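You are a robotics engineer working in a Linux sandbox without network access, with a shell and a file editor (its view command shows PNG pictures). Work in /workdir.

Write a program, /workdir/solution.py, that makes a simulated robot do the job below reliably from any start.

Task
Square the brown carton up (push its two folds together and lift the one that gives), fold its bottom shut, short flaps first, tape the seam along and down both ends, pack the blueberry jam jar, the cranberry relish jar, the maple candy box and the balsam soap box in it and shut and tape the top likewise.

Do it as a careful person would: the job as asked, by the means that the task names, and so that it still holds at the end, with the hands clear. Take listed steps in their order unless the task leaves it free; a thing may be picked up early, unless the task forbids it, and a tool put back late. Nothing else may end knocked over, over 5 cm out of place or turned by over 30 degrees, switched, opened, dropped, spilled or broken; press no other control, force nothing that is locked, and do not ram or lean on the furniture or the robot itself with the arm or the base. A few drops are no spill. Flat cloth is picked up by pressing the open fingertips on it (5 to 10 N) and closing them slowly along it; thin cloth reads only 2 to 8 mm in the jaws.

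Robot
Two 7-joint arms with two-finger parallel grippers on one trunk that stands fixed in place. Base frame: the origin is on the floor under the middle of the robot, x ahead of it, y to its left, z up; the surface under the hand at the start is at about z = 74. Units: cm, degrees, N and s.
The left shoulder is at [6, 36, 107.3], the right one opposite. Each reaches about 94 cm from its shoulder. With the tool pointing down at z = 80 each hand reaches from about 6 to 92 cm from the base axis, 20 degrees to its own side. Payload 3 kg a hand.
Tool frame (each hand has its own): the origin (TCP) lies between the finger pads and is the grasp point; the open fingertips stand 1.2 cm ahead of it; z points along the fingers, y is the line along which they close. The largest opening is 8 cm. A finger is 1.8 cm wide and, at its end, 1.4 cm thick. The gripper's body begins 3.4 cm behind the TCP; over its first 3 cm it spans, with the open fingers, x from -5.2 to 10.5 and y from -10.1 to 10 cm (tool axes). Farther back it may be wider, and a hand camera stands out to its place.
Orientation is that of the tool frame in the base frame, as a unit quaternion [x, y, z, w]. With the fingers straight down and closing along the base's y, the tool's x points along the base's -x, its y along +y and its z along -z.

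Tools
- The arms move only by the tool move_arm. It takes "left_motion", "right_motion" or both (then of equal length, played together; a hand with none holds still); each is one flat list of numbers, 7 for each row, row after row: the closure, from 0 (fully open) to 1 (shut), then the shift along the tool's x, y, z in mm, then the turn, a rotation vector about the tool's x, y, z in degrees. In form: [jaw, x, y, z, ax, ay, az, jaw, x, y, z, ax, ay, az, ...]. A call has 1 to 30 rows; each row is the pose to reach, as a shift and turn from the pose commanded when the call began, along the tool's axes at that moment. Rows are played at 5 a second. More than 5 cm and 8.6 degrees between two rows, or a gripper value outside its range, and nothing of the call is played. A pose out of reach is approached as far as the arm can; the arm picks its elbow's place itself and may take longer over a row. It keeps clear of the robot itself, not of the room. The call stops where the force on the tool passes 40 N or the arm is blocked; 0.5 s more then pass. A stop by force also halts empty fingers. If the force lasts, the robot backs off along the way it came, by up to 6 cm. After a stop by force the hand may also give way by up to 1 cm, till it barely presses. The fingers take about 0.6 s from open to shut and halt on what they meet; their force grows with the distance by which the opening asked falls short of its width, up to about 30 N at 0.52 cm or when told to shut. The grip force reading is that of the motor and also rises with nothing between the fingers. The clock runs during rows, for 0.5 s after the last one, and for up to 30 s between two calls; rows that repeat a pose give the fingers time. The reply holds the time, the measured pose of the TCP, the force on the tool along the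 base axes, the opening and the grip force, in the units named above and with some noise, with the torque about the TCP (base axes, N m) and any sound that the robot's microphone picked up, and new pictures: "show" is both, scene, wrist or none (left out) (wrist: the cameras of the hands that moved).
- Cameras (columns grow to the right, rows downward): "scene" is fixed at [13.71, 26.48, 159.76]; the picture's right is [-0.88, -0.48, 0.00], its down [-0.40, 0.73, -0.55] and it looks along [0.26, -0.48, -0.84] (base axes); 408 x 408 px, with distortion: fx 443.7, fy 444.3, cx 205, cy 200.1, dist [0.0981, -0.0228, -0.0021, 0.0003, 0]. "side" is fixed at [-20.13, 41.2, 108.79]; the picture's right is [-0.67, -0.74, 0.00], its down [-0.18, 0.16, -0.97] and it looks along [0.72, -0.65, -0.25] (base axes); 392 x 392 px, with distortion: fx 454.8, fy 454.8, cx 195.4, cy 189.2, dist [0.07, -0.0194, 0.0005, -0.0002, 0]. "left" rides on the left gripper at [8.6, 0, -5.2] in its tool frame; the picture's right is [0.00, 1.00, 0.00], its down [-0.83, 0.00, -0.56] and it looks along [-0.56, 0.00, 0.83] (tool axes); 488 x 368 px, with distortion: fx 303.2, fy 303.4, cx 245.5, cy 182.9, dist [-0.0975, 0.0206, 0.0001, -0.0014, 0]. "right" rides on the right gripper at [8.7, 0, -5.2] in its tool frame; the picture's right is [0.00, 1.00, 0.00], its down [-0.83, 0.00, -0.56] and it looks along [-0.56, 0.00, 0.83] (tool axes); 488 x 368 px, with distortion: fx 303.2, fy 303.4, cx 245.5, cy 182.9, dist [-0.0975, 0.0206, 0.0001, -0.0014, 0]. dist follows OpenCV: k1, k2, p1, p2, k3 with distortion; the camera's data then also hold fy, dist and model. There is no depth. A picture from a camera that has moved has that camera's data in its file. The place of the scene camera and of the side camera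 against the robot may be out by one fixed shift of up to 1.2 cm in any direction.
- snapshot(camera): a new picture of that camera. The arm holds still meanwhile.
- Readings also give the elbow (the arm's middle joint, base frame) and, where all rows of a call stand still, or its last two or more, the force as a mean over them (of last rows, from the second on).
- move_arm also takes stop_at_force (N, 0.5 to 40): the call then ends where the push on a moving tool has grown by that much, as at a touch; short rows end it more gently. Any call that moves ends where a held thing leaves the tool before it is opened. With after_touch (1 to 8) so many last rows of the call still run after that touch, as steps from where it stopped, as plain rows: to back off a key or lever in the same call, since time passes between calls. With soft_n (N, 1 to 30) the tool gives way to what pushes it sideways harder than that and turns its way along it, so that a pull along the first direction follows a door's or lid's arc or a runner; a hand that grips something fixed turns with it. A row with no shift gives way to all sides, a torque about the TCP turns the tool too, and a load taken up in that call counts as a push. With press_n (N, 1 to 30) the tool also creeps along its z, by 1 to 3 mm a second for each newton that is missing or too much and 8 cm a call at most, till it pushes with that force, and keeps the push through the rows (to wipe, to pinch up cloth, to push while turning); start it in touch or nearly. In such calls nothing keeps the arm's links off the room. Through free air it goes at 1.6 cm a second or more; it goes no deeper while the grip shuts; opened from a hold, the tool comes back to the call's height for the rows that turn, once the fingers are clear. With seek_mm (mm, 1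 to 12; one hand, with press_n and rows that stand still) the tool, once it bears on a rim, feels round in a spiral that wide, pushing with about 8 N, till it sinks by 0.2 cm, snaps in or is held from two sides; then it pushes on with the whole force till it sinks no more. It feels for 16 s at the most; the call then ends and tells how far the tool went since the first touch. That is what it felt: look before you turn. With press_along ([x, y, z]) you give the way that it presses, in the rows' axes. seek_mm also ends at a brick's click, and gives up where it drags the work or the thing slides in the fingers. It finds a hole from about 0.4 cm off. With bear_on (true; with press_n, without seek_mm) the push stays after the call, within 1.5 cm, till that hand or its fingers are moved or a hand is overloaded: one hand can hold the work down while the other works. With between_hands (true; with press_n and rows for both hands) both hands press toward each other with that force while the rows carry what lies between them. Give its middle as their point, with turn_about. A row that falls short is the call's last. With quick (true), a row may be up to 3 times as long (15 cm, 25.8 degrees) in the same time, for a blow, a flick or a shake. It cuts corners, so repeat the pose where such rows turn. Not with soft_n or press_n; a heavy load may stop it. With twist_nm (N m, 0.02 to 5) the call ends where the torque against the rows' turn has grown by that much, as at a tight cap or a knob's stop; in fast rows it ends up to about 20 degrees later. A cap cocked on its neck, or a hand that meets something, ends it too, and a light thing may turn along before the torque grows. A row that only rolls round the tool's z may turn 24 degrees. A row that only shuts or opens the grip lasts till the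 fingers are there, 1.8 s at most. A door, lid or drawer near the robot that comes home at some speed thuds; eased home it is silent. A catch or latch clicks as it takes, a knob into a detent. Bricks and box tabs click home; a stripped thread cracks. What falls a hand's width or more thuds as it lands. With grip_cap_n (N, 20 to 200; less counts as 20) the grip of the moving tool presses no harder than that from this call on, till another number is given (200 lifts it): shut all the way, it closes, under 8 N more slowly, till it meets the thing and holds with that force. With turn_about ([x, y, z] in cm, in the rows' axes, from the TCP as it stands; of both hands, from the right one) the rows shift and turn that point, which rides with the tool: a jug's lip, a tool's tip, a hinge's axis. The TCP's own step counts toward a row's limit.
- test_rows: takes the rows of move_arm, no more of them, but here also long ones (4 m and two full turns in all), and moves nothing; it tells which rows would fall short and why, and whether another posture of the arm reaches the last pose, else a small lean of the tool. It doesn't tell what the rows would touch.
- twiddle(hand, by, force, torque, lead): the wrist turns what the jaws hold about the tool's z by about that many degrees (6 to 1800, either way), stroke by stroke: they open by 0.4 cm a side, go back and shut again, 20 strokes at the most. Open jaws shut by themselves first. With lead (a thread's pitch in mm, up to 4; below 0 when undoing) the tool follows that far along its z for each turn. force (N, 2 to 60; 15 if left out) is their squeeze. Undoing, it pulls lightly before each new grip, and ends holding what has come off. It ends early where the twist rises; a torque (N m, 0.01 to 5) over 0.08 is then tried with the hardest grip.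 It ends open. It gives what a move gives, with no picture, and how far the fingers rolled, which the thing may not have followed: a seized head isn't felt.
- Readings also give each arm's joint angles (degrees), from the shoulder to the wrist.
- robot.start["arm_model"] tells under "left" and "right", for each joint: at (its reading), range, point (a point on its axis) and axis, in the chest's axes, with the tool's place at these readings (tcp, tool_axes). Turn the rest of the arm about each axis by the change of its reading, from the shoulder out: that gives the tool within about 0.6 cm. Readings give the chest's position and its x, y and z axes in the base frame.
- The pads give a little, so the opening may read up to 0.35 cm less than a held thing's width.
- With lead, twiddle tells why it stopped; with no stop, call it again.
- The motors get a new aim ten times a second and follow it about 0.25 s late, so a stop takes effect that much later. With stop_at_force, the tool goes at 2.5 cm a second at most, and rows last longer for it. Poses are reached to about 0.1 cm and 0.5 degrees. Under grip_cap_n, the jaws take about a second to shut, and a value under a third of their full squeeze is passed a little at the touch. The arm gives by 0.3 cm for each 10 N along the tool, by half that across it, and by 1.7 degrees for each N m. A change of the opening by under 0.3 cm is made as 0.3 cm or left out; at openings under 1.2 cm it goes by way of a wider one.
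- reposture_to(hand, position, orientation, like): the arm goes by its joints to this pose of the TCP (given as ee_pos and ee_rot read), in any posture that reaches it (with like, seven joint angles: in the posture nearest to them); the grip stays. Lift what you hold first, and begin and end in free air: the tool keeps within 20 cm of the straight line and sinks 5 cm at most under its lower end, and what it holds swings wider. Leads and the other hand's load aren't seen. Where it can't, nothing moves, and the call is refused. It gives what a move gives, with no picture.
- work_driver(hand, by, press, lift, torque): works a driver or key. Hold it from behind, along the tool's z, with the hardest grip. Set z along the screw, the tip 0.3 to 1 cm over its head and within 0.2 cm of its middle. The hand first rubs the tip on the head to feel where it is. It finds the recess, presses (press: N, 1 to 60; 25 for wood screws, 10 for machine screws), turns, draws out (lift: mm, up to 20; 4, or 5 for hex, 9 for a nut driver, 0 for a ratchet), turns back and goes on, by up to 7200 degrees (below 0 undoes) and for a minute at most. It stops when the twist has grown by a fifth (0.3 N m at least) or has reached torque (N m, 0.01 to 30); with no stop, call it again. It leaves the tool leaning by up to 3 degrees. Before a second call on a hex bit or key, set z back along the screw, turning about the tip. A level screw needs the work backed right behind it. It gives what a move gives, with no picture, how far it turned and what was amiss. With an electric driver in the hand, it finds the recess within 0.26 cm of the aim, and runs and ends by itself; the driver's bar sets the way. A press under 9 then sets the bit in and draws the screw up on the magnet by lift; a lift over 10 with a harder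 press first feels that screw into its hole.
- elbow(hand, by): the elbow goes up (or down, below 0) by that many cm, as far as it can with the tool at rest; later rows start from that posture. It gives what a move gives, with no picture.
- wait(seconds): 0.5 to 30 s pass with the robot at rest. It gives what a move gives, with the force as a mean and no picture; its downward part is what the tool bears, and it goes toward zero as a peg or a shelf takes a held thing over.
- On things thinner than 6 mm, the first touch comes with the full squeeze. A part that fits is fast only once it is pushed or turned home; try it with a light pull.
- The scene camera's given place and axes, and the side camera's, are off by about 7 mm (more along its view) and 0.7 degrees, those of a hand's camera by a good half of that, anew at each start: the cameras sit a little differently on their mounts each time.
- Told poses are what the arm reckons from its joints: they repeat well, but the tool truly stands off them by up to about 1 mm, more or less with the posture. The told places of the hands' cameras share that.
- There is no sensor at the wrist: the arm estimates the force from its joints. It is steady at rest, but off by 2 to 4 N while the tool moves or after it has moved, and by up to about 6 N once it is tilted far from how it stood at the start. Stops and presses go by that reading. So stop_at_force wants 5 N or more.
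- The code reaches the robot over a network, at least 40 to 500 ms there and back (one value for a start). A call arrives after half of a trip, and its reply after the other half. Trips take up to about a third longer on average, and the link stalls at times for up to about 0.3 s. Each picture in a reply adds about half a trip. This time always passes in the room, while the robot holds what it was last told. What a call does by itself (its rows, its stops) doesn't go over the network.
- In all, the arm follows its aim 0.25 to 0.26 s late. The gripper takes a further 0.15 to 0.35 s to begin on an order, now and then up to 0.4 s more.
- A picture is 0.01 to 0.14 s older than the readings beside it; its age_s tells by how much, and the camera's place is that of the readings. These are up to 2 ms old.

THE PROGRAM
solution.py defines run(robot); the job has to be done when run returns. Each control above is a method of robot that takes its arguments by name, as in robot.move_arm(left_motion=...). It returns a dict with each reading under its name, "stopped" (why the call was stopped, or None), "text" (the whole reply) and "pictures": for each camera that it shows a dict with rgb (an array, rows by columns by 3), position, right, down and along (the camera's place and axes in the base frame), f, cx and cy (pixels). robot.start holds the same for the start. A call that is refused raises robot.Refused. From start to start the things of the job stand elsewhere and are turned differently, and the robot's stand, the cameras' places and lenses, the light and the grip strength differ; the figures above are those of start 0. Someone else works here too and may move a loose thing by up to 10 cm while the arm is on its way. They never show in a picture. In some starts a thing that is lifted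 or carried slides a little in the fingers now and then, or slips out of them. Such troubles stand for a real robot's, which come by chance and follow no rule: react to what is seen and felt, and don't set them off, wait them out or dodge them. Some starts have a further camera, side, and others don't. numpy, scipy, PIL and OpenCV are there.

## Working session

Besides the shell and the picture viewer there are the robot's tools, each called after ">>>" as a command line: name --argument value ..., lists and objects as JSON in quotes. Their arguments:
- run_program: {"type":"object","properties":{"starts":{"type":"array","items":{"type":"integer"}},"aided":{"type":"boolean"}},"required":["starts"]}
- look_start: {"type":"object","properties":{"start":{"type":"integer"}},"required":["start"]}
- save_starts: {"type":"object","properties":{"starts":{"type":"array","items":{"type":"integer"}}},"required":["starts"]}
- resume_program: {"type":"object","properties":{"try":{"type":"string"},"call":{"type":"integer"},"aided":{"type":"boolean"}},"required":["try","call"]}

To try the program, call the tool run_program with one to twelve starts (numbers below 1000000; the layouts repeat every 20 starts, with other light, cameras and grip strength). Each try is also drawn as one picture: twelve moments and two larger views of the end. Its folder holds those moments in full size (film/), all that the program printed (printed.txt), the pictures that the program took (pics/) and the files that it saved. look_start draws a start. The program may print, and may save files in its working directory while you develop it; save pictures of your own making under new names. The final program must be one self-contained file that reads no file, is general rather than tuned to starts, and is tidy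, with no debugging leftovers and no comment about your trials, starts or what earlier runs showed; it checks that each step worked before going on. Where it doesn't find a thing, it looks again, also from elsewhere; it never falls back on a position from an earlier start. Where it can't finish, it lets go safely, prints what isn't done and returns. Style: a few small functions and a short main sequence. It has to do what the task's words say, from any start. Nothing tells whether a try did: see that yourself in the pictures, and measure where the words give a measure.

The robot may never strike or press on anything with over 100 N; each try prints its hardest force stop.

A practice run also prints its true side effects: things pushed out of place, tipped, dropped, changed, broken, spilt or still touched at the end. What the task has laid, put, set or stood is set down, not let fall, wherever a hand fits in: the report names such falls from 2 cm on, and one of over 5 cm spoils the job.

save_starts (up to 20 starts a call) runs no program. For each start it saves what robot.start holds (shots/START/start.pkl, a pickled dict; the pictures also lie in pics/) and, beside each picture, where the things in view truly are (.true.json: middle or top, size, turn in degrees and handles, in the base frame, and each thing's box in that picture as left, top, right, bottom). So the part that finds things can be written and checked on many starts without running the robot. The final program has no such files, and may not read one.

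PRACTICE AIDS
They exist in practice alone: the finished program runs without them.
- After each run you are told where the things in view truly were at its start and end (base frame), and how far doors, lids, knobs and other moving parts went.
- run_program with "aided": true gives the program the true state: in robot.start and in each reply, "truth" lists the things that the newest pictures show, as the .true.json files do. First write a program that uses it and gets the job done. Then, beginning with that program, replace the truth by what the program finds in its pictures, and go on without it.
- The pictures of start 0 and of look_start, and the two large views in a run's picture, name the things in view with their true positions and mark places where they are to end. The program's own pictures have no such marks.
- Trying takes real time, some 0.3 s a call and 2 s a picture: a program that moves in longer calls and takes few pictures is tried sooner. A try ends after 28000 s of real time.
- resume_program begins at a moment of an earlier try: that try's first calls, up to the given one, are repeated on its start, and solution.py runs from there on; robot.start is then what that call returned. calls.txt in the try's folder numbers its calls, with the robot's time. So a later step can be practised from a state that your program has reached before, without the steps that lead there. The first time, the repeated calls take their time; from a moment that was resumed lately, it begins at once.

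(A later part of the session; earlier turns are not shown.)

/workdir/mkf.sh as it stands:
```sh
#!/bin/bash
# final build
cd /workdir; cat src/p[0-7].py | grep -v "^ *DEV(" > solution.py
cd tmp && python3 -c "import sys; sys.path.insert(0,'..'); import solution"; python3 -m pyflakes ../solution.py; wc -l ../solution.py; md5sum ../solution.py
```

```bash
cd /workdir; cat src/p4.py src/p5.py
```

```text
# ---------------------------------------------------------------- setting the carton up

LYING = Shape(oblong(22.7, 26.3, 89.6), 'warm', 'not warm')     # squared, on its side
STANDING = Shape(oblong(22.7, 15.7, 100.2), 'warm', 'not warm')     # on end, all flaps straight


def sheet_route(scene):
    """Places through which the flat carton slides to where it is squared, short of what stands behind it."""
    goal = vec(max(46, scene.edge + 13), -24, -96, 0)
    behind = ~scene.free & (CELLS[..., 0] > max(scene.carton[0], scene.edge + 25))
    route = []
    for k in np.linspace(0, 1, 13)[1:]:
        place = scene.carton + (goal - scene.carton) * vec(k, k ** 0.7, k ** 1.5, 0)
        while (cells_under(place, -19.5, 19.5, 14) & behind).any() and place[0] > scene.edge + 8:
            place[0] -= 0.5
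        route.append(place)
    return route


def clear_room(rig, scene, route):
    """Puts aside what the carton or the hands would run into."""
    zone = np.any([cells_under(place, -19, 19, 13.5) for place in route], 0)
    again(put_aside, rig, scene, GUN, zone | cells_under(route[-1], 0, 26, 6) | work_zone(scene.work))
    zone |= cells_under(route[-1], -34, 0, 6) | cells_under(route[-1], -26, 0, 13)
    zone |= cells_under(scene.work, -21, 21, 24) | cells_under(scene.work, -29, 0, 16)
    for name in sorted(scene.others(GUN), key=lambda n: -scene.places[n][1]):
        again(put_aside, rig, scene, name, zone)


def view_sheet(rig, scene):
    rig.rest('left')
    for _ in range(3):
        place = find_sheet([from_above(rig, at_height(scene.carton, 118) - X * 2)], scene.carton, vec(12, 12, 35, 0))
        if place is None:
            rig.rest('right')
            place = find_sheet(survey(rig), *ANYWHERE)
            rig.rest('left')
        if place is None:
            break
        moved, scene.carton = norm((place - scene.carton)[:2]), place
        if moved < 3:
            return
    raise Trouble('the flat carton is not in sight')


def slide(rig, way):
    """Presses both hands on the flat carton and slides it along a way, at whose end the hands stand abreast."""
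    def pose(hand, place, height):
        yaw = place[2] - way[-1][2] - 80
        point = at_height(place, 75.9 + height) + heading(yaw) * 13.5 * SIDE[hand] + heading(yaw + 90) * np.clip(44 - way[0][0], 0, 6)
        return Pose(point, pitched(yaw + 180, 8 * (hand == 'left')), 0.5)

    rig.rest(*HANDS)
    rig.both(lambda h: [pose(h, way[0], 14), pose(h, way[0], 1.5)])
    rig.both(lambda h: [pose(h, way[0], -0.45)] * 2, step=0.6)
    rig.both(lambda h: [pose(h, place, -0.45) for place in way], step=1.2, swing=4)
    rig.both(lambda h: [pose(h, way[-1], 2), pose(h, way[-1], 16)])


def bring_sheet(rig, scene):
    """Brings the flat carton to where it is squared."""
    route = sheet_route(scene)
    for _ in range(6):
        rig.rest('right')
        for name in scene.others(GUN):
            scene.inspect(rig, name)
        clear_room(rig, scene, route)
        view_sheet(rig, scene)
        route = sheet_route(scene)
        if (abs(scene.carton - route[-1]) < vec(1.5, 1.5, 5, 1)).all():
            return
        clear_room(rig, scene, route)
        way = [scene.carton] + [place for place in route if abs(place[2] - scene.carton[2]) < 36]
        slide(rig, way)
        scene.carton = way[-1]
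    raise Trouble('the flat carton does not slide into place')


def left_fold_pose(sheet, angle, squeeze, lean):
    """The left fingertips against the lower fold, while the wall there stands at angle."""
    R = turn(sheet.t, -lean) @ pitched(sheet.place[2] + 180)
    height = 1.8 * sin(lean) - 0.1      # of the fingers' edge over the hinge
    if height > 0.35 * cos(angle):
        s = (height * cos(angle) - 0.35) / sin(angle)
    else:
        s = min(0, (0.35 * cos(angle) - height) * sin(lean) / cos(lean) - 0.35 * sin(angle))
    return Pose(sheet.at(-18.5 + squeeze + s, 0, height + 0.35) - R @ vec(-0.9, 0, 1.2), R, 0.15)


def right_fold_pose(sheet, angle, squeeze, press=0):
    """The right fingertips in the notch of the fold that rises, while its wall stands at angle."""
    R = turn(sheet.t, 6) @ pitched(sheet.place[2] + 180)
    z = 0.35 + 15 * sin(angle) + max(0, -0.35 * cos(angle)) - press
    return Pose(sheet.at(3.5 + 15 * cos(angle) - squeeze, 0, z) - R @ vec(0.9, 0, 1.2), R, 0.15)


def open_sheet(rig, sheet):
    """Pushes the two folds together, lifts the one that gives, and bends it past square since it springs back."""
    def follow(steps, step):
        rig.move({'left': [left_fold_pose(sheet, angle, squeeze, lean) for angle, squeeze, lean, _ in steps],
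                  'right': [right_fold_pose(sheet, angle, squeeze, press) for angle, squeeze, _, press in steps]}, step=step)

    rig.move({'left': [raised(left_fold_pose(sheet, 2, -1, 3), 12)], 'right': [raised(right_fold_pose(sheet, 2, -1), 12)]})
    follow([(2, -1, 3, 0)], 2)
    follow([(2, 1, 3, 0)] * 3, 0.5)
    follow([(10, 0.9, 3, 0), (15, 0.6, 3, 0), (20, 0.4, 3, 0), (20, 0.4, 3, 0)], 0.6)
    follow([(30, 0.3, 3, 0), (40, 0.2, 8, 0.05), (50, 0.15, 17, 0.1), (60, 0.15, 24, 0.1), (70, 0.1, 30, 0.15),
            (80, 0.1, 30, 0.2), (88, 0.1, 30, 0.5), (90, 0, 30, 0.8)], 0.8)
    rig.go('left', rig.here('left', Z * 2 - sheet.u * 1.5), rig.here('left', Z * 14 - sheet.u * 5), step=1.5)
    rig.go('right', *[right_fold_pose(sheet, angle, 0, min(0.8, 2.6 - angle / 60)) for angle in range(90, 136, 5)], step=0.9)
    rig.wait(8)
    rig.go('right', *[right_fold_pose(sheet, angle, 0, 0.1) for angle in range(130, 84, -5)], step=0.9)
    rig.go('right', rig.here('right', Z + sheet.u * 2), rig.here('right', Z * 8 + sheet.u * 6), step=1.5)


def share_on_table(scene, view, points):
    """The share of these points that is seen against the table, and not against the floor."""
    rays = points - view.eye
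    return np.mean(view.eye[0] + rays[:, 0] * (TABLE - view.eye[2]) / rays[:, 2] > scene.edge)


def locate(rig, scene, shape, guess, shear=0, good=0.6):
    """The carton's place, seen from straight above it, or None if it has not this shape."""
    z = min(shape.outline[0, 2] + 36, 131)
    for shift in (vec(-4.5, 0, 0), vec(-5, 4, 0), vec(0, -3, 2)):
        view = from_above(rig, at_height(guess, z) + shift)
        place, score = fit([view], shape, guess, vec(12, 12, 30, shear))
        if score > good * max(0.6, share_on_table(scene, view, placed(shape.outline, place)[0])):
            if norm((place - guess)[:2]) < 4:
                return place
            guess = place


def square_up(rig, scene):
    """Opens the flat carton into a tube, which lies on its side."""
    for _ in range(3):
        bring_sheet(rig, scene)
        sheet = Frame(scene.carton, TABLE)
        try:
            open_sheet(rig, sheet)
        except Trouble as why:
            print('squaring is tried again:', why)
            rig.both(lambda h: [rig.here(h, Z + sheet.u * SIDE[h] * 2), rig.here(h, Z * 16 + sheet.u * SIDE[h] * 5)])
        rig.rest('left')
        place = locate(rig, scene, LYING, vec(*sheet.at(-6.2, 0)[:2], scene.carton[2], 0), good=0.55)
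        still_flat = fit([rig.seen], SHEET, scene.carton, vec(3, 3, 10, 0))[1] > 0.56
        if place is not None and not still_flat:
            scene.carton = place
            return
    raise Trouble('the carton does not open')


def tip_up(rig, box, end):
    """Takes the lying carton by a short bottom flap and tips it up to stand at end."""
    middle = box.at(-0.3, 0, 7.85)
    grip = Pose(box.at(-11.5, -11.8, 12.3), pitched(box.place[2] + 90, 60), 0.65)
    before = grip._replace(p=grip.p - grip.R[:, 2] * 5)

    def tipped(angle, lift):
        spin = turn(box.u, -angle)
        centre = at_height(middle[:2] + (end - middle[:2]) * angle / 90, TABLE + 7.85 * cos(angle) + 13.2 * sin(angle) + lift)
        return Pose(centre + spin @ (grip.p - middle), spin @ grip.R)

    rig.rest('right')
    rig.swing('left', raised(before, 10), (25, 17, 54, 135, -88, 72, -45))
    rig.go('left', before)
    rig.go('left', grip, step=1)
    rig.jaws(['left'], 1)
    if rig.opening('left') > 0.15:
        rig.attempt({'left': [tipped(angle, 0.4) for angle in range(0, 91, 10)] + [tipped(90, 0)]}, step=1.5, swing=5)
    rig.jaws(['left'], 0.7)
    p, R, _ = rig.aim['left']
    rig.attempt({'left': [Pose(p + Z * 8, turn(box.u, 30) @ R) if p[2] > 96 else Pose(p - R[:, 2] * 5)]}, step=2)
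    rig.rest('left')


def stand_up(rig, scene):
    """Stands the carton bottom up."""
    for _ in range(3):
        lying = scene.carton
        end = vec(max(scene.work[0], scene.edge + 12), lying[1])
        tip_up(rig, Frame(lying, TABLE), end)
        scene.carton = locate(rig, scene, STANDING, vec(*end, lying[2] + 8, -16), shear=25)
        if scene.carton is not None:
            return
        scene.carton = locate(rig, scene, LYING, lying, good=0.55)
        if scene.carton is None:
            break
    raise Trouble('the carton does not stand on end')


def pinch_pose(place, hand, z, jaw=None):
    """A hand over the middle of a short flap of the standing carton."""
    across = heading(place[2] + place[3])
    return Pose(Frame(place, z).at(11 * SIDE[hand], 0) + across * 0.17 * SIDE[hand], pitched(place[2] + place[3] - 90), jaw)


def true_up(rig, scene):
    """Carries the standing carton by its short flaps to the work place and makes its corners square."""
    goal = scene.work
    for _ in range(4):
        place = scene.carton
        rig.both(lambda h: [pinch_pose(place, h, 109, 0.55), pinch_pose(place, h, 103)])
        if not rig.attempt({h: [pinch_pose(place, h, 98.3)] for h in HANDS}, step=1, stop_at_force=12):
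            rig.jaws(HANDS, 1)
            beyond = goal - vec(0, 0, 0, np.clip(place[3] * 0.5 + np.sign(place[3]) * 5, -14, 14))
            way = [place + (beyond - place) * k for k in np.linspace(0, 1, 6)] + [beyond, goal]
            rig.attempt({h: [pinch_pose(p, h, 98.8) for p in way] + [pinch_pose(goal, h, 98.3)] for h in HANDS}, step=1.5, swing=5)
            rig.jaws(HANDS, 0.55)
        between = (rig.aim['left'].p + rig.aim['right'].p) / 2
        rig.both(lambda h: [rig.here(h, Z * 6)])
        rig.rest('left')
        scene.carton = locate(rig, scene, STANDING, vec(*between[:2], goal[2], 0), shear=25)
        if scene.carton is None:
            break
        if (abs(scene.carton - goal) < vec(1.5, 2, 5, 3)).all():
            return
    raise Trouble('the carton does not stand square')

# ---------------------------------------------------------------- folding and taping

BOTTOM_UP, UPRIGHT = 92.65, 85.25       # the height of the upper flaps' hinges
OVER_CARTON = [(24, 3, 70, 8), (8, 4, 90, 7), (-6, 4, 90, 7), (-15, 3, 100)]        # the gun's way to the left end
ELBOW_OUT = (-55, 10, 35, 115, 0, 70, 50)       # keeps the right arm off the left hand while taping


def outline(z):
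    return Shape(oblong(22.7, 15.7, z), 'warm', 'not warm')


def find_box(rig, scene, z, shape=None, good=0.6):
    """Looks where the carton stands, shut or of the shape given. Returns its frame at the hinges' height z."""
    place = locate(rig, scene, shape or outline(z + 0.35), scene.carton * vec(1, 1, 1, 0), good=good)
    if place is None:
        raise Trouble('the carton is not as it should be')
    scene.carton = place
    return Frame(place, z)


def find_end(rig, scene, box):
    """Finds the carton by its right end wall, which looks the same however the long flaps stand."""
    foot = [(11.35, v, TABLE, 1, 0) for v in np.linspace(-6.5, 6.5, 12)]
    corners = [(11.35, 7.85 * side, z, 0, side) for side in (-1, 1) for z in np.linspace(TABLE + 1, box.z - 2, 9)]
    view = rig.look('right', box.at(27, 0, 24), box.place[2] + 250)
    place, score = fit([view], Shape(np.array(foot + corners), 'warm', 'table'), scene.carton, vec(6, 6, 15, 0))
    if score > 0.6:
        scene.carton = place


def patch(box, s, v, z):
    steps = np.linspace(-1.5, 1.5, 9)
    return np.array([[box.at(s + a, v + b, z) for a in steps] for b in steps])


def covered(view, box, *point):
    """The share of a patch around this point of the carton's frame that shows card."""
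    return view.sample(view.masks['warm'], patch(box, *point)).mean()


def flap_pose(box, hand, long, angle, face, gap=0):
    """Fingers on the outside (face 1) or the inside (face -1) of a flap that leans inward by angle."""
    inward = -SIDE[hand] * (box.t if long else box.u)
    station = SIDE[hand] * (2 - max(angle, 0) / 17)       # the hands pass each other as the long flaps come down
    hinge = box.at(station, 7.5 * SIDE[hand]) if long else box.at(11 * SIDE[hand], 0, -0.35)
    lean = 28 + (hand == 'right') * np.clip(face * angle / 5, 0, 12) if long else 35
    R = tool_axes(inward * sin(lean) - Z * cos(lean), -box.t)
    if hand == 'right' and not long:
        R = turn(box.u, -18) @ R
    along, normal = Z * cos(angle) + inward * sin(angle), face * (Z * sin(angle) - inward * cos(angle))
    steep = -R[:, 2] @ normal
    if steep > 0:       # the fingertips touch the flap's face
        reach, off = 6.5 - min(2, 3 * steep), vec(0.9, 1.4) @ abs(normal @ R[:, :2])
    else:       # the fingers' sides touch its edge
        reach, off = 6.5, ((0.9 if long else 1.9) - 1.1 * steep) / (-R[:, 2] @ along)
    return Pose(hinge + along * reach + normal * (off + gap + 0.35 * (face > 0)) - R[:, 2] * 1.2, R, 0 if long else 1)


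def sweep(rig, box, long, face, angles, step=1, **options):
    """Both hands bend a pair of flaps through these angles. Returns why they stopped short, or None."""
    return rig.attempt({h: [flap_pose(box, h, long, a, face) for a in angles] for h in HANDS}, step=step, **options)


def tuck_pose(box, hand, angle, gap=0):
    """The inner one of the open fingers on a short flap, so that it can follow the flap into the carton."""
    inward = -SIDE[hand] * box.u
    R = turn(box.u, -22 * (hand == 'right')) @ tool_axes(inward * sin(12) - Z * cos(12), -box.t)
    along, normal = Z * cos(angle) + inward * sin(angle), Z * sin(angle) - inward * cos(angle)
    touch = box.at(11 * SIDE[hand], -2, -0.35) + along * (5 if angle < 75 else 3.6) + normal * (0.35 + gap)
    return Pose(touch - R @ vec(-0.9 * (hand == 'right'), SIDE[hand] * (5.4 if angle < 78 else 4), 1.2), R, 0)


def lift_pose(box, hand, angle, gap=0):
    """Fingers that reach in from the end under a short flap, and stay behind it as it comes up to angle."""
    outward = SIDE[hand] * box.u
    R = turn(box.u, -12 * (hand == 'right')) @ pitched(box.place[2] + 180, 50 * SIDE[hand])
    along, normal = Z * cos(angle) - outward * sin(angle), Z * sin(angle) + outward * cos(angle)
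    tips = box.at(11 * SIDE[hand], 0, -0.35) + along * 5.5 + normal * np.interp(angle, (-90, -70, -45), (3.4, 2, 1.25))
    return Pose(tips + outward * gap - R[:, 2] * 1.2, R, 1)


def raise_short(rig, box):
    """Gets under the spread short flaps and bends them in so far that they spring back to upright."""
    rig.both(lambda h: [raised(lift_pose(box, h, -90, 4), 12), lift_pose(box, h, -90, 4)])
    rig.both(lambda h: [lift_pose(box, h, a) for a in range(-90, 51, 10)], step=1.2)
    rig.both(lambda h: [lift_pose(box, h, 20), lift_pose(box, h, 0, 2), raised(lift_pose(box, h, 0, 4), 6)], step=1.5)


def fold_short(rig, box, extra):
    """Folds the short flaps in and holds them well past level so that they stay level. Fails if one sticks out."""
    rig.both(lambda h: [raised(tuck_pose(box, h, 0, 3), 8), tuck_pose(box, h, 0, 3)])
    angles = (0, 15, 30, 45, 60, 77, 79, 90, 105, 120, 135, 150)
    rig.both(lambda h: [tuck_pose(box, h, a) for a in (*angles, {'left': 165, 'right': 161}[h] + extra)], step=1)
    rig.wait(25)
    rig.both(lambda h: [tuck_pose(box, h, a) for a in (150, 130, 110, 90, 79)], step=1.5)
    rig.both(lambda h: [rig.here(h, Z * 12 + box.u * SIDE[h] * 4)], step=2.5)
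    rig.rest('left')
    view = from_above(rig, at_height(box.place, 125) - X * 4.5)
    rig.rest('right')
    return all(min(covered(view, box, 15 * end, v, 2) for v in (-5, 0, 5)) < 0.5 for end in (-1, 1))


def hold_pose(box, z, s=6, v=-0.3, skew=-25):
    """The left fingertips on the long flaps; as given, one on each side of the seam."""
    R = pitched(box.place[2] - 90 + skew, -50)
    return Pose(box.at(s, v, z + 0.35) - R @ vec(0.9, 0, 1.2), R, 0)


def hold_down(rig, box, *spot):
    """Bears on the long flaps with the left hand, at about 22 N, so that they stay shut and the carton stays put."""
    rig.go('left', hold_pose(box, -0.7, *spot), step=0.6)
    rig.go('left', rig.here('left', -Z * np.clip((22 - rig.force('left')[2]) * 0.04, -0.2, 0.8)))
    if rig.force('left')[2] < 8:
        raise Trouble('the left hand finds no flaps under it')


def fold_long(rig, box, start):
    """Folds the long flaps from the angle start and leaves the left hand on them. Fails if they catch."""
    def beside(hand, out, up):
        pose = flap_pose(box, hand, True, start, 1, 1.2)
        return pose._replace(p=pose.p + (box.t * SIDE[hand] * out + Z * up) * (start < 0))

    rig.both(lambda h: [beside(h, 0, 0)._replace(p=box.at(13 * SIDE[h], 13 * SIDE[h], 11.5)),
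                        beside(h, 2.5, 5), beside(h, 2.5, 0), beside(h, 0, 0)])
    if sweep(rig, box, True, 1, range(start, 41, 10), step=0.8, stop_at_force=15) or sweep(rig, box, True, 1, (50, 60, 70, 80, 88, 96)):
        rig.both(lambda h: [rig.here(h, box.t * SIDE[h] * 2 + Z), rig.here(h, box.t * SIDE[h] * 4 + Z * 8)])
        rig.rest(*HANDS)
        return False
    rig.go('left', rig.here('left', Z * 3), hold_pose(box, 2.5, v=-1), hold_pose(box, -0.4, v=-0.6), step=1, swing=6)
    rig.go('right', *[rig.here('right', Z * up + box.t * out) for up, out in ((0.6, 0.3), (2, 3), (12, 6))], step=1.5)
    hold_down(rig, box)
    return True


def hold_shut(rig, scene, z):
    """Makes sure that the left hand lies on the seam, folding the long flaps anew if not. Returns the carton's frame."""
    for _ in range(4):
        box = find_box(rig, scene, z, good=0.4)
        if norm((rig.aim['left'].p - hold_pose(box, 0).p)[:2]) < 2.2:
            return box
        rig.rest(*HANDS)
        fold_long(rig, box, 0)
    raise Trouble('the long flaps do not fold shut')


def gun_pose(box, s, z, slope, v=0):
    """The grip on the gun that has the roller at (s, v, z) and the handle rising toward the right end by slope."""
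    ahead, side = -box.u * cos(slope) - Z * sin(slope), Z * cos(slope) - box.u * sin(slope)
    under = np.cross(side, ahead)
    return Pose(box.at(s, v, z + 0.35) - ahead * 18.9 + side * 3.35 + under * 0.3,
                tool_axes(under * cos(16) + ahead * sin(16), -ahead), 1)


def check_seat(rig, scene, *way_back):
    """Lays the gun down again if it has slid in the jaws; when it sits right, its handle fills most of the picture."""
    view = rig.view('right')
    handle = np.maximum(view.masks['red'], view.light < 0.1)[:int(view.middle[1])]
    DEV('seat', handle.mean())
    if handle.mean() < 0.43:
        take_back(rig, scene, *way_back)


def guide(rig, scene, box, way, step, push=0):
    """Takes the gun's roller through these points, each moved toward the right end by push."""
    carry(rig, scene, *[gun_pose(box, s + push, *rest) for s, *rest in way], step=step, swing=6 if step > 2 else 4)
    DEV('roll', way[-1], push, rig.opening('right'), rig.state['right_gripper_force'], 'T', round(box.t @ rig.state['right_wrist_torque'], 2), 'F', vec(box.u @ rig.force('right'), rig.force('right')[2]))


def tape_up(rig, scene, box):
    """Pushes the roller on the left end till the tape is heard to take, and rolls it up onto the flaps.

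    The push keeps growing on the way, since the gun yields in the jaws and does not spring back.
    """
    guide(rig, scene, box, [(-14.5, -1, 108), (-13.4, -4.2, 117)], 1.5)
    for push, slope in ((0, 117), (0.3, 117), (0.6, 118), (0.8, 121), (0.9, 125)):
        guide(rig, scene, box, [(-11.85, -4.2, slope)] * 3, 0.4, push)
        if 'rip' in rig.heard:
            break
    guide(rig, scene, box, [(-11.4, -3, 116), (-11, -1.9, 107), (-10.6, -0.8, 96)], 0.6, push)
    guide(rig, scene, box, [(-10.45, 0, 85), (-10.3, 0.6, 76), (-10.2, 1.1, 70), (-10.1, 1.5, 70),
                            (-9.8, 1.5, 70), (-9.5, 0.55, 70), (-8.9, 0.5, 72)], 0.45, push)


def tape_down(rig, scene, box):
    """Rolls the tape along the seam and round the edge of the right end."""
    guide(rig, scene, box, [(-5, 0.4, 66), (10.6, 0.4, 66)], 0.8)
    guide(rig, scene, box, [(11.4, 0.9, 68), (12.3, 0.9, 68), (12.9, 0.4, 68), (12.9, -0.3, 66),
                            (11.5, -0.8, 62), (11.4, -0.8, 32)], 0.75)
    guide(rig, scene, box, [(10.6, -0.6, 28), (10, -0.4, 25), (10, -2, 25)], 0.5)


def lay_tape(rig, scene, z):
    """Lays a strip up the left end, along the seam and down the right end. Tells whether it stayed in one piece."""
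    box = hold_shut(rig, scene, z)
    rig.swing('right', camera_at(at_height(scene.places[GUN], 112), 90), ELBOW_OUT)
    take(rig, scene, GUN)
    carry(rig, scene, raised(scene.grasp, 10))
    check_seat(rig, scene)
    guide(rig, scene, box, OVER_CARTON, 2.5)
    check_seat(rig, scene, *[gun_pose(box, *point) for point in OVER_CARTON[::-1]])
    rig.heard = ''
    tape_up(rig, scene, box)
    rig.go('left', hold_pose(box, 2), hold_pose(box, 2, 2, -5.8, -12), step=1.5)
    hold_down(rig, box, 2, -5.8, -12)
    tape_down(rig, scene, box)
    whole = 'snap' not in rig.heard
    guide(rig, scene, box, [(10, -4.5, 25)], 0.5)
    guide(rig, scene, box, [(15, -4.5, 25), (20, -4, 35)], 0.8)        # tears the strip off
    guide(rig, scene, box, OVER_CARTON[:1], 2.5)
    rig.go('left', rig.here('left', Z * 5), rig.here('left', Z * 13 - box.u * 12), step=2)
    return whole


def taped(rig, box):
    """Whether tape, which is more saturated than card, lies along the seam and down both ends."""
    for end, yaw, pitch in ((0, 270, 34), (-1, 195, 15), (1, 250, 34)):
        view = rig.look('right', box.at(24 * end, 0, 26), box.place[2] + yaw, pitch)
        track = [(11.35 * end, z) for z in (-1.2, -1.9, -2.6, -3.3)] if end else [(s, 0.35) for s in range(-10, 11, 2)]
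        sat = view.sample(view.sat, np.array([[box.at(s, v, z) for v in (-4.5, -0.8, 0.8, 4.5)] for s, z in track]))
        DEV('contrast', sat[:, 1:3].min(1) - sat[:, ::3].mean(1))
        if (sat[:, 1:3].min(1) - sat[:, ::3].mean(1)).min() < 0.05:
            return False
    return True


def return_gun(rig, scene, zone):
    """Lays the gun where it belongs, or aside while that place is in the zone."""
    if scene.held is None:
        take(rig, scene, GUN)
        carry(rig, scene, raised(scene.grasp, 7.5))
    lay_down(rig, scene, spare_place(scene, GUN, zone, scene.gun_home), 10)


def seal(rig, scene, z, start, zone):
    """Folds the upper flaps shut from the angle start, short ones first, and tapes them."""
    spread = start < 0
    for extra in (0, 4, 8, 8):
        box = Frame(scene.carton, z)
        rig.rest(*HANDS)
        if spread:
            raise_short(rig, box)
        spread = not fold_short(rig, box, extra)
        if not spread and fold_long(rig, box, start):
            break
        find_end(rig, scene, box)
    else:
        raise Trouble('the flaps do not fold shut')
    for tries_left in (3, 2, 1, 0):
        whole = again(lay_tape, rig, scene, z)
        again(return_gun, rig, scene, zone)
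        rig.rest(*HANDS)
        if taped(rig, find_box(rig, scene, z)) and (whole or not tries_left):
            return
    raise Trouble('the tape does not lie along the seam and down both ends')


def seal_bottom(rig, scene):
    seal(rig, scene, BOTTOM_UP, 0, work_zone(scene.carton))
```

```bash
cd /workdir; cat src/p6.py src/p7.py src/dev.py
```

```text
# ---------------------------------------------------------------- turning the carton over and packing it

CLAMP_POSTURE = {'left': (-10, 56, 56, 111, 46, 30, -126), 'right': (54, 45, -80, 158, 94, 109, -168)}
# The goods in their order, each with the side or the end of the carton that it goes to.
GOODS = {'blueberry jam jar': -1, 'cranberry relish jar': 1, 'maple candy box': 1, 'balsam soap box': -1}
FLAPS = np.r_[oblong(37.8, 14.4, UPRIGHT + 0.6), oblong(21.7, 31, UPRIGHT + 0.6)]
SPREAD = Shape(FLAPS[(abs(FLAPS[:, :2]) > (12, 8.5)).any(1)], 'warm', 'not warm')      # the top flaps level


def clamp_pose(box, hand, roll, tilt, z, gap):
    """A level hand against an end wall, rolled about the carton's length."""
    inward, camera = -SIDE[hand] * box.u, turn(box.u, -roll) @ -Z
    R = tool_axes(inward * cos(tilt) + camera * sin(tilt), camera)
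    edge = -0.9 * np.sign(tilt)
    return Pose(at_height(box.place, z) - inward * (11.35 + gap) + camera * edge - R @ vec(edge, 0, 1.2), R, 0.2)


def turn_over(rig, scene):
    """Rolls the carton onto its taped bottom between the two hands, and sets it where the left hand reaches into it."""
    def follow(way, **options):
        rig.both(lambda h: [clamp_pose(box, h, *point) for point in way], **options)

    def clamped():
        return (rig.force('right') - rig.force('left')) @ box.u > 10

    for _ in range(3):
        box = find_box(rig, scene, BOTTOM_UP)
        rig.rest(*HANDS)
        for h in HANDS:
            rig.swing(h, clamp_pose(box, h, 0, 25, 100, 7), CLAMP_POSTURE[h])
        follow([(0, 25, 100, 7), (0, 9, 84.8, 2)], step=2)
        follow([(0, 9, 84.8, -0.6)] * 2, step=0.5)
        if clamped():
            break
        follow([(0, 9, 84.8, 2), (0, 25, 100, 7)])
        rig.rest(*HANDS)
    else:
        raise Trouble('the hands get no hold on the carton')
    follow([(0, 6, 91, -0.6)], step=1)
    scene.carton = vec(scene.work[0], -24, scene.work[2], 0)
    box = Frame(scene.carton, UPRIGHT)
    follow([(0, 6, 91, -0.6)], step=1, swing=2)
    follow([(roll, 6 - roll / 15, 91, -0.6) for roll in range(10, 181, 10)], swing=6)
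    follow([(180, -9, 83.2, -0.6)], step=1)
    if not clamped():
        raise Trouble('the carton has left the hands')
    follow([(180, -9, 82, -0.6), (180, -9, 82, 0.6), (180, -9, 83, 2.5)], step=0.5)
    follow([(180, -25, 100, 7)], step=2.5)
    rig.rest(*HANDS)
    find_box(rig, scene, UPRIGHT, outline(UPRIGHT + 7.5))


def bend_out(rig, box, long):
    """Bends a pair of top flaps out and far down, so that they spring back to about level."""
    def inside(hand, up):
        return raised(flap_pose(box, hand, long, 0, -1, 1.2), up)

    rig.both(lambda h: [inside(h, 0)._replace(p=box.at(15 * SIDE[h], 9 * SIDE[h] * long, 14))])
    rig.both(lambda h: [Pose(box.at(2 * SIDE[h], 7 * SIDE[h], 11))] * long + [inside(h, 3.5), inside(h, 0)])
    if not sweep(rig, box, long, -1, range(0, -161, -10)):
        sweep(rig, box, long, -1, range(-160, -69, 10), step=1.5)
    rig.both(lambda h: [rig.here(h, Z * 10)])


def open_top(rig, scene):
    """Spreads the four top flaps, so that a hand can dip into the carton."""
    for _ in range(3):
        box = Frame(scene.carton, UPRIGHT)
        bend_out(rig, box, False)
        bend_out(rig, box, True)
        rig.rest(*HANDS)
        box = find_box(rig, scene, UPRIGHT, SPREAD, good=0.3)
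        if min(covered(rig.seen, box, s, v, 0.5) for s, v in ((16, -2), (-16, -2), (0, 13), (0, -13))) > 0.5:
            return
    raise Trouble('the top flaps do not stay open')


def packed_pose(box, name):
    """Where the hand lets go of one of the goods: the jars stand in the middle, the boxes lie at the ends."""
    side = GOODS[name]
    if 'jar' in name:
        return Pose(box.at(0, 3.5 * side, -5.2), pitched(box.place[2] + 90 * side, 18), 0.15)
    return Pose(box.at(6.2 * side, 1.1, -4.5), turn(box.t, -15 * side) @ pitched(box.place[2] - 90, 10), 0.28)


def put_in(rig, scene, name):
    take(rig, scene, name, to_pack=True)
    grasp, goal = scene.grasp, packed_pose(Frame(scene.carton, UPRIGHT), name)
    between = Pose(at_height((grasp.p + goal.p) / 2, 95), pitched(100, 18))
    way = [Pose(at_height(grasp.p, 95), grasp.R), between, Pose(at_height(goal.p, 95), goal.R)]
    carry(rig, scene, *way, Pose(at_height(goal.p, 91.5)))
    if lower(rig, scene, goal) > 1.5:
        take_back(rig, scene, *way[::-1])
    release(rig, scene, goal)
    rig.go('left', raised(between, 4))


def looks(view, box, name):
    """The colours at the place in the carton that one of the goods goes to."""
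    spot = (0, 3.4 * GOODS[name], -5) if 'jar' in name else (7 * GOODS[name], 0, -7.5)
    return view.sample(view.tint, patch(box, *spot))


def pack(rig, scene):
    """Puts the goods in, each till it shows at its place."""
    box = Frame(scene.carton, UPRIGHT)
    for name in GOODS:
        empty = looks(rig.seen, box, name)
        for _ in range(5):
            rig.rest('right')
            try:
                put_in(rig, scene, name)
            except Slip as slip:
                print(slip)
            rig.rest('left')
            box = find_box(rig, scene, UPRIGHT, SPREAD, good=0.3)
            DEV('looks', abs(looks(rig.seen, box, name) - empty).sum(-1).mean())
            if abs(looks(rig.seen, box, name) - empty).sum(-1).mean() > 0.035:
                break
        else:
            raise Trouble(f'the {name} does not show in the carton')
        del scene.places[name]


def overlap(scene):
    """How far the carton stands in the way of a hand that lays the gun in its own place."""
    return 0 if scene.gun_home is None else scene.gun_home[1] + 25 - scene.carton[1]


def seal_top(rig, scene):
    seal(rig, scene, UPRIGHT, -90, work_zone(scene.carton) if overlap(scene) > 2 else cells_under(scene.carton, -13, 13, 9.5))


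def put_gun_back(rig, scene):
    """Where the carton stands on the gun's own place, pushes it to the left and lays the gun there."""
    def push(by, up=0):
        R = turn(box.u, -18) @ pitched(box.place[2] + 180, 40)
        return Pose(box.at(12.8 - by, 0, up - 3), R, 0.3)

    if scene.gun_home is not None:
        box = Frame(scene.carton, UPRIGHT)
        distance = max(0, overlap(scene))
        rig.go('right', push(-2, 14), push(-2))
        rig.go('right', push(distance), push(distance - 2), step=1)
        rig.go('right', push(distance - 3, 14))
        scene.carton = np.r_[box.at(-distance, 0)[:2], box.place[2:]]
        find_box(rig, scene, UPRIGHT)
        again(return_gun, rig, scene, cells_under(scene.carton, -13, 13, 9.5))
    laid = scene.places[GUN]
    scene.inspect(rig, GUN)
    rig.rest(*HANDS)
    if scene.gun_home is not None or norm((scene.places[GUN] - laid)[:2]) > 4 or abs(wrap(scene.places[GUN][2] - laid[2])) > 25:
        raise Trouble(f'the {GUN} does not lie in its place')


# ---------------------------------------------------------------- the job

STEPS = {'find the things': look_round,
         'square the carton up': square_up,
         'stand it bottom up': stand_up,
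         'make its corners square': true_up,
         'shut and tape its bottom': seal_bottom,
         'turn it over': turn_over,
         'open its top': open_top,
         'pack the goods': pack,
         'shut and tape its top': seal_top,
         'put the tape gun back': put_gun_back}


def let_go(rig, scene):
    """Puts back what is held and takes the hands clear."""
    with suppress(Trouble):
        if scene.held:
            hand = THINGS[scene.held].hand
            rig.attempt({hand: [Pose(at_height(rig.aim[hand].p, max(rig.aim[hand].p[2] + 8, 103)))]}, step=1)
            lay_down(rig, scene, scene.places[scene.held], 26)
    if scene.held:
        rig.attempt({THINGS[scene.held].hand: [rig.here(THINGS[scene.held].hand, -Z * 35)]}, step=0.5, stop_at_force=8)
    rig.attempt({h: [Pose(jaw=0)] * 4 + [rig.here(h, Z * 12)] for h in HANDS})
    with suppress(Trouble):
        rig.rest(*HANDS)


def run(robot):
    rig, scene = Rig(robot), Scene()
    for number, step in enumerate(STEPS.values()):
        try:
            step(rig, scene)
        except Trouble as why:
            print(f'Stopped: {why}. Not done: {", ".join(list(STEPS)[number:])}.')
            let_go(rig, scene)
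            return
    print('The carton is packed and taped at its bottom and top.')


# ---- dev hooks
import pickle, base64, zlib, traceback
np.set_printoptions(precision=2, suppress=True, linewidth=200)
VERBOSE = False; SC = []; REL = [None, None]; TRUTH = {}; CALLS = [0]; RIG = []; LOG = open('log.txt', 'w')
def log(*a): print(*a, file=LOG, flush=True)
class Spy:
    def __init__(s, r): s.r = r; s.start = r.start; s.Refused = r.Refused; s.note(r.start)
    def note(s, x):
        for t in x.get('truth') or []: TRUTH[t['name']] = t
    def __getattr__(s, n):
        def f(**kw):
            x = getattr(s.r, n)(**kw); CALLS[0] += 1; s.note(x)
            ex = [l for l in x['text'].split('\n') if not l.startswith(('time','left_','right_','chest','left joints','right joints','pictures','stops so far','stopped in'))] if n != 'snapshot' else []
            if x.get('stopped'): ex.append(x['stopped'].split(';')[0])
            if ex: log(f'  !{CALLS[0]} {n} in', [q.name for q in traceback.extract_stack()[:-1] if q.name not in ('g', 'f', 'play', 'attempt', 'move', 'go', 'both', 'again')][-2:], ' / '.join(ex).replace('approached as far as the arm can', '')[:230])
            for h in HANDS if n == 'move_arm' else ():
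                if h + '_motion' in kw:
                    q = np.array(x[h + '_joint angles']); lo, hi = np.array(s.start['arm_model'][h]['range']).T; m = np.minimum(q - lo, hi - q)
                    if m.min() < 4: log(f'      lim {CALLS[0]}', h, f'j{m.argmin() + 1}={q[m.argmin()]:.0f}', [f.name for f in traceback.extract_stack()[:-1] if f.name not in ('g', 'f', 'play', 'attempt', 'move', 'go', 'both', 'again', 'carry', 'follow')][-1])
            if SC and SC[0].held and n != 'snapshot':
                name = SC[0].held; h = THINGS[name].hand; t = truth_of(name)
                if t:
                    R = Rotation.from_quat(x[h + '_ee_rot']).as_matrix(); rel = R.T @ (vec(*t[0]) - x[h + '_ee_pos'])
                    if VERBOSE or REL[0] != name or norm(rel - REL[1]) > 0.3:
                        log(f"    ~{CALLS[0]} t={x['time']:.1f} {name[:9]} rel {rel} z {x[h + '_ee_pos'][2]:.0f} tilt {t[2]} o {x[h + '_opening']} g {x[h + '_gripper_force']} F {vec(*x[h + '_contact_force'])} T {R.T @ x[h + '_wrist_torque']}"); REL[:] = name, rel
            return x
        return f
def say(tag=''):
    g = RIG[0]; l = g.state
    log(f"#{CALLS[0]} {tag} t={l['time']:.0f}", *[f"| {h[0]} {g.measured(h,0).p.round(1)} F{g.force(h).round(0)} o{l[h+'_opening']:.1f} {[round(v) for v in l[h+'_joint angles']]}" for h in HANDS])
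def carton():
    o = [''.join(w[:2] for w in n.replace('brown carton ', '').replace(' flap', '').split()) + f"={t['now']:.0f}" for n, t in TRUTH.items() if 'now' in t and abs(t['now']) > 2.5 and n not in ('brown carton left wall', 'brown carton right wall')]
    t = TRUTH.get('brown carton'); i = TRUTH.get('brown carton inside')
    return ' '.join(sorted(o)) + f" tilt {t and t['tilt']} {i and (i['top'], i['yaw'])}"
def spy(name, after):
    f = globals()[name]
    def g(*a, **k):
        r = f(*a, **k); after(r, *a); return r
    globals()[name] = g
def truth_of(name):
    t = TRUTH.get('red tape gun' if name == GUN else name); return t and (t['centre'], t['yaw'], t.get('tilt'))
_fit = fit; LAST = [0]
def fit(*a, **k):
    r = _fit(*a, **k); LAST[0] = r[1]; return r
def peek(rig):
    if TRUTH: rig.robot.snapshot(camera='scene')
    return carton()
def DEV(tag, *a): log('   ', tag, *a)
spy('take', lambda r, rig, sc, n, *a: log(f'#{CALLS[0]} took', n, sc.places[n][:3], truth_of(n), 'o', rig.opening(THINGS[n].hand)))
spy('locate', lambda r, *a: log(f'#{CALLS[0]} locate', r, round(float(LAST[0]), 2), carton()))
spy('view_sheet', lambda r, rig, sc: log(f'#{CALLS[0]} sheet', Frame(sc.carton, 0).at(-7.5, 0)[:2], sc.carton[2].round(1), round(float(LAST[0]), 2), truth_of('brown carton')))
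spy('fold_short', lambda r, rig, *a: log(f'#{CALLS[0]} short', r, peek(rig)))
spy('raise_short', lambda r, rig, *a: log(f'#{CALLS[0]} raised', peek(rig)))
spy('hold_down', lambda r, rig, *a: log(f'#{CALLS[0]} hold', rig.force('left')))
spy('fold_long', lambda r, rig, *a: log(f'#{CALLS[0]} long', r, rig.force('left')))
spy('put_in', lambda r, rig, sc, n: (peek(rig), log(f'#{CALLS[0]} packed', n, truth_of(n))))
_wait = Rig.wait
def wait(rig, seconds):
    _wait(rig, seconds)
    if seconds > 15: log(f'#{CALLS[0]} dwell', ' '.join(w for w in peek(rig).split() if w[:2] in ('le', 'ri')), rig.force('left'), rig.force('right'))
Rig.wait = wait
def keep(tag, scene):
    rig = RIG[0]; log(f"#{CALLS[0]} KEEP {tag} t={rig.state['time']:.0f}")
    d = dict(calls=CALLS[0], aim={h: tuple(a) for h, a in rig.aim.items()}, gains=rig.gains, offset=rig.offset, scene=dict(vars(scene), grasp=None), step=tag)
    open(f'keep_{tag}.txt', 'w').write(base64.b64encode(zlib.compress(pickle.dumps(d))).decode())
BLOB = None
def run(robot):
    rig, scene, first = Rig(Spy(robot)), Scene(), 0; RIG.append(rig); SC.append(scene)
    if BLOB:
        d = pickle.loads(zlib.decompress(base64.b64decode(BLOB))); CALLS[0] = d['calls']; first = d['step'] + 1
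        rig.aim = {h: Pose(*a) for h, a in d['aim'].items()}; rig.gains = d['gains']; rig.offset = d['offset']; scene.__dict__.update(d['scene'])
    if first == 7: find_box(rig, scene, UPRIGHT, SPREAD, good=0.3)
    for number, step in list(enumerate(STEPS.values()))[first:]:
        try:
            step(rig, scene); keep(number, scene)
            if number == 0: log('edge', scene.edge, 'work', scene.work, rig.offset)
        except Trouble as why:
            log('STOP', why, [f'{q.name}:{q.lineno}' for q in traceback.extract_tb(why.__traceback__)]); say('END'); print('STOP', number, str(why)[:150])
            let_go(rig, scene); return
    print('DONE')
```

```bash
cd /workdir; ./mkf.sh; cp -r src src_090; grep -n "DEV" solution.py
```

```text
1410 ../solution.py
bf3caef8eec2deebb9650a139349af4d  ../solution.py
python3.13: No module named pyflakes
```

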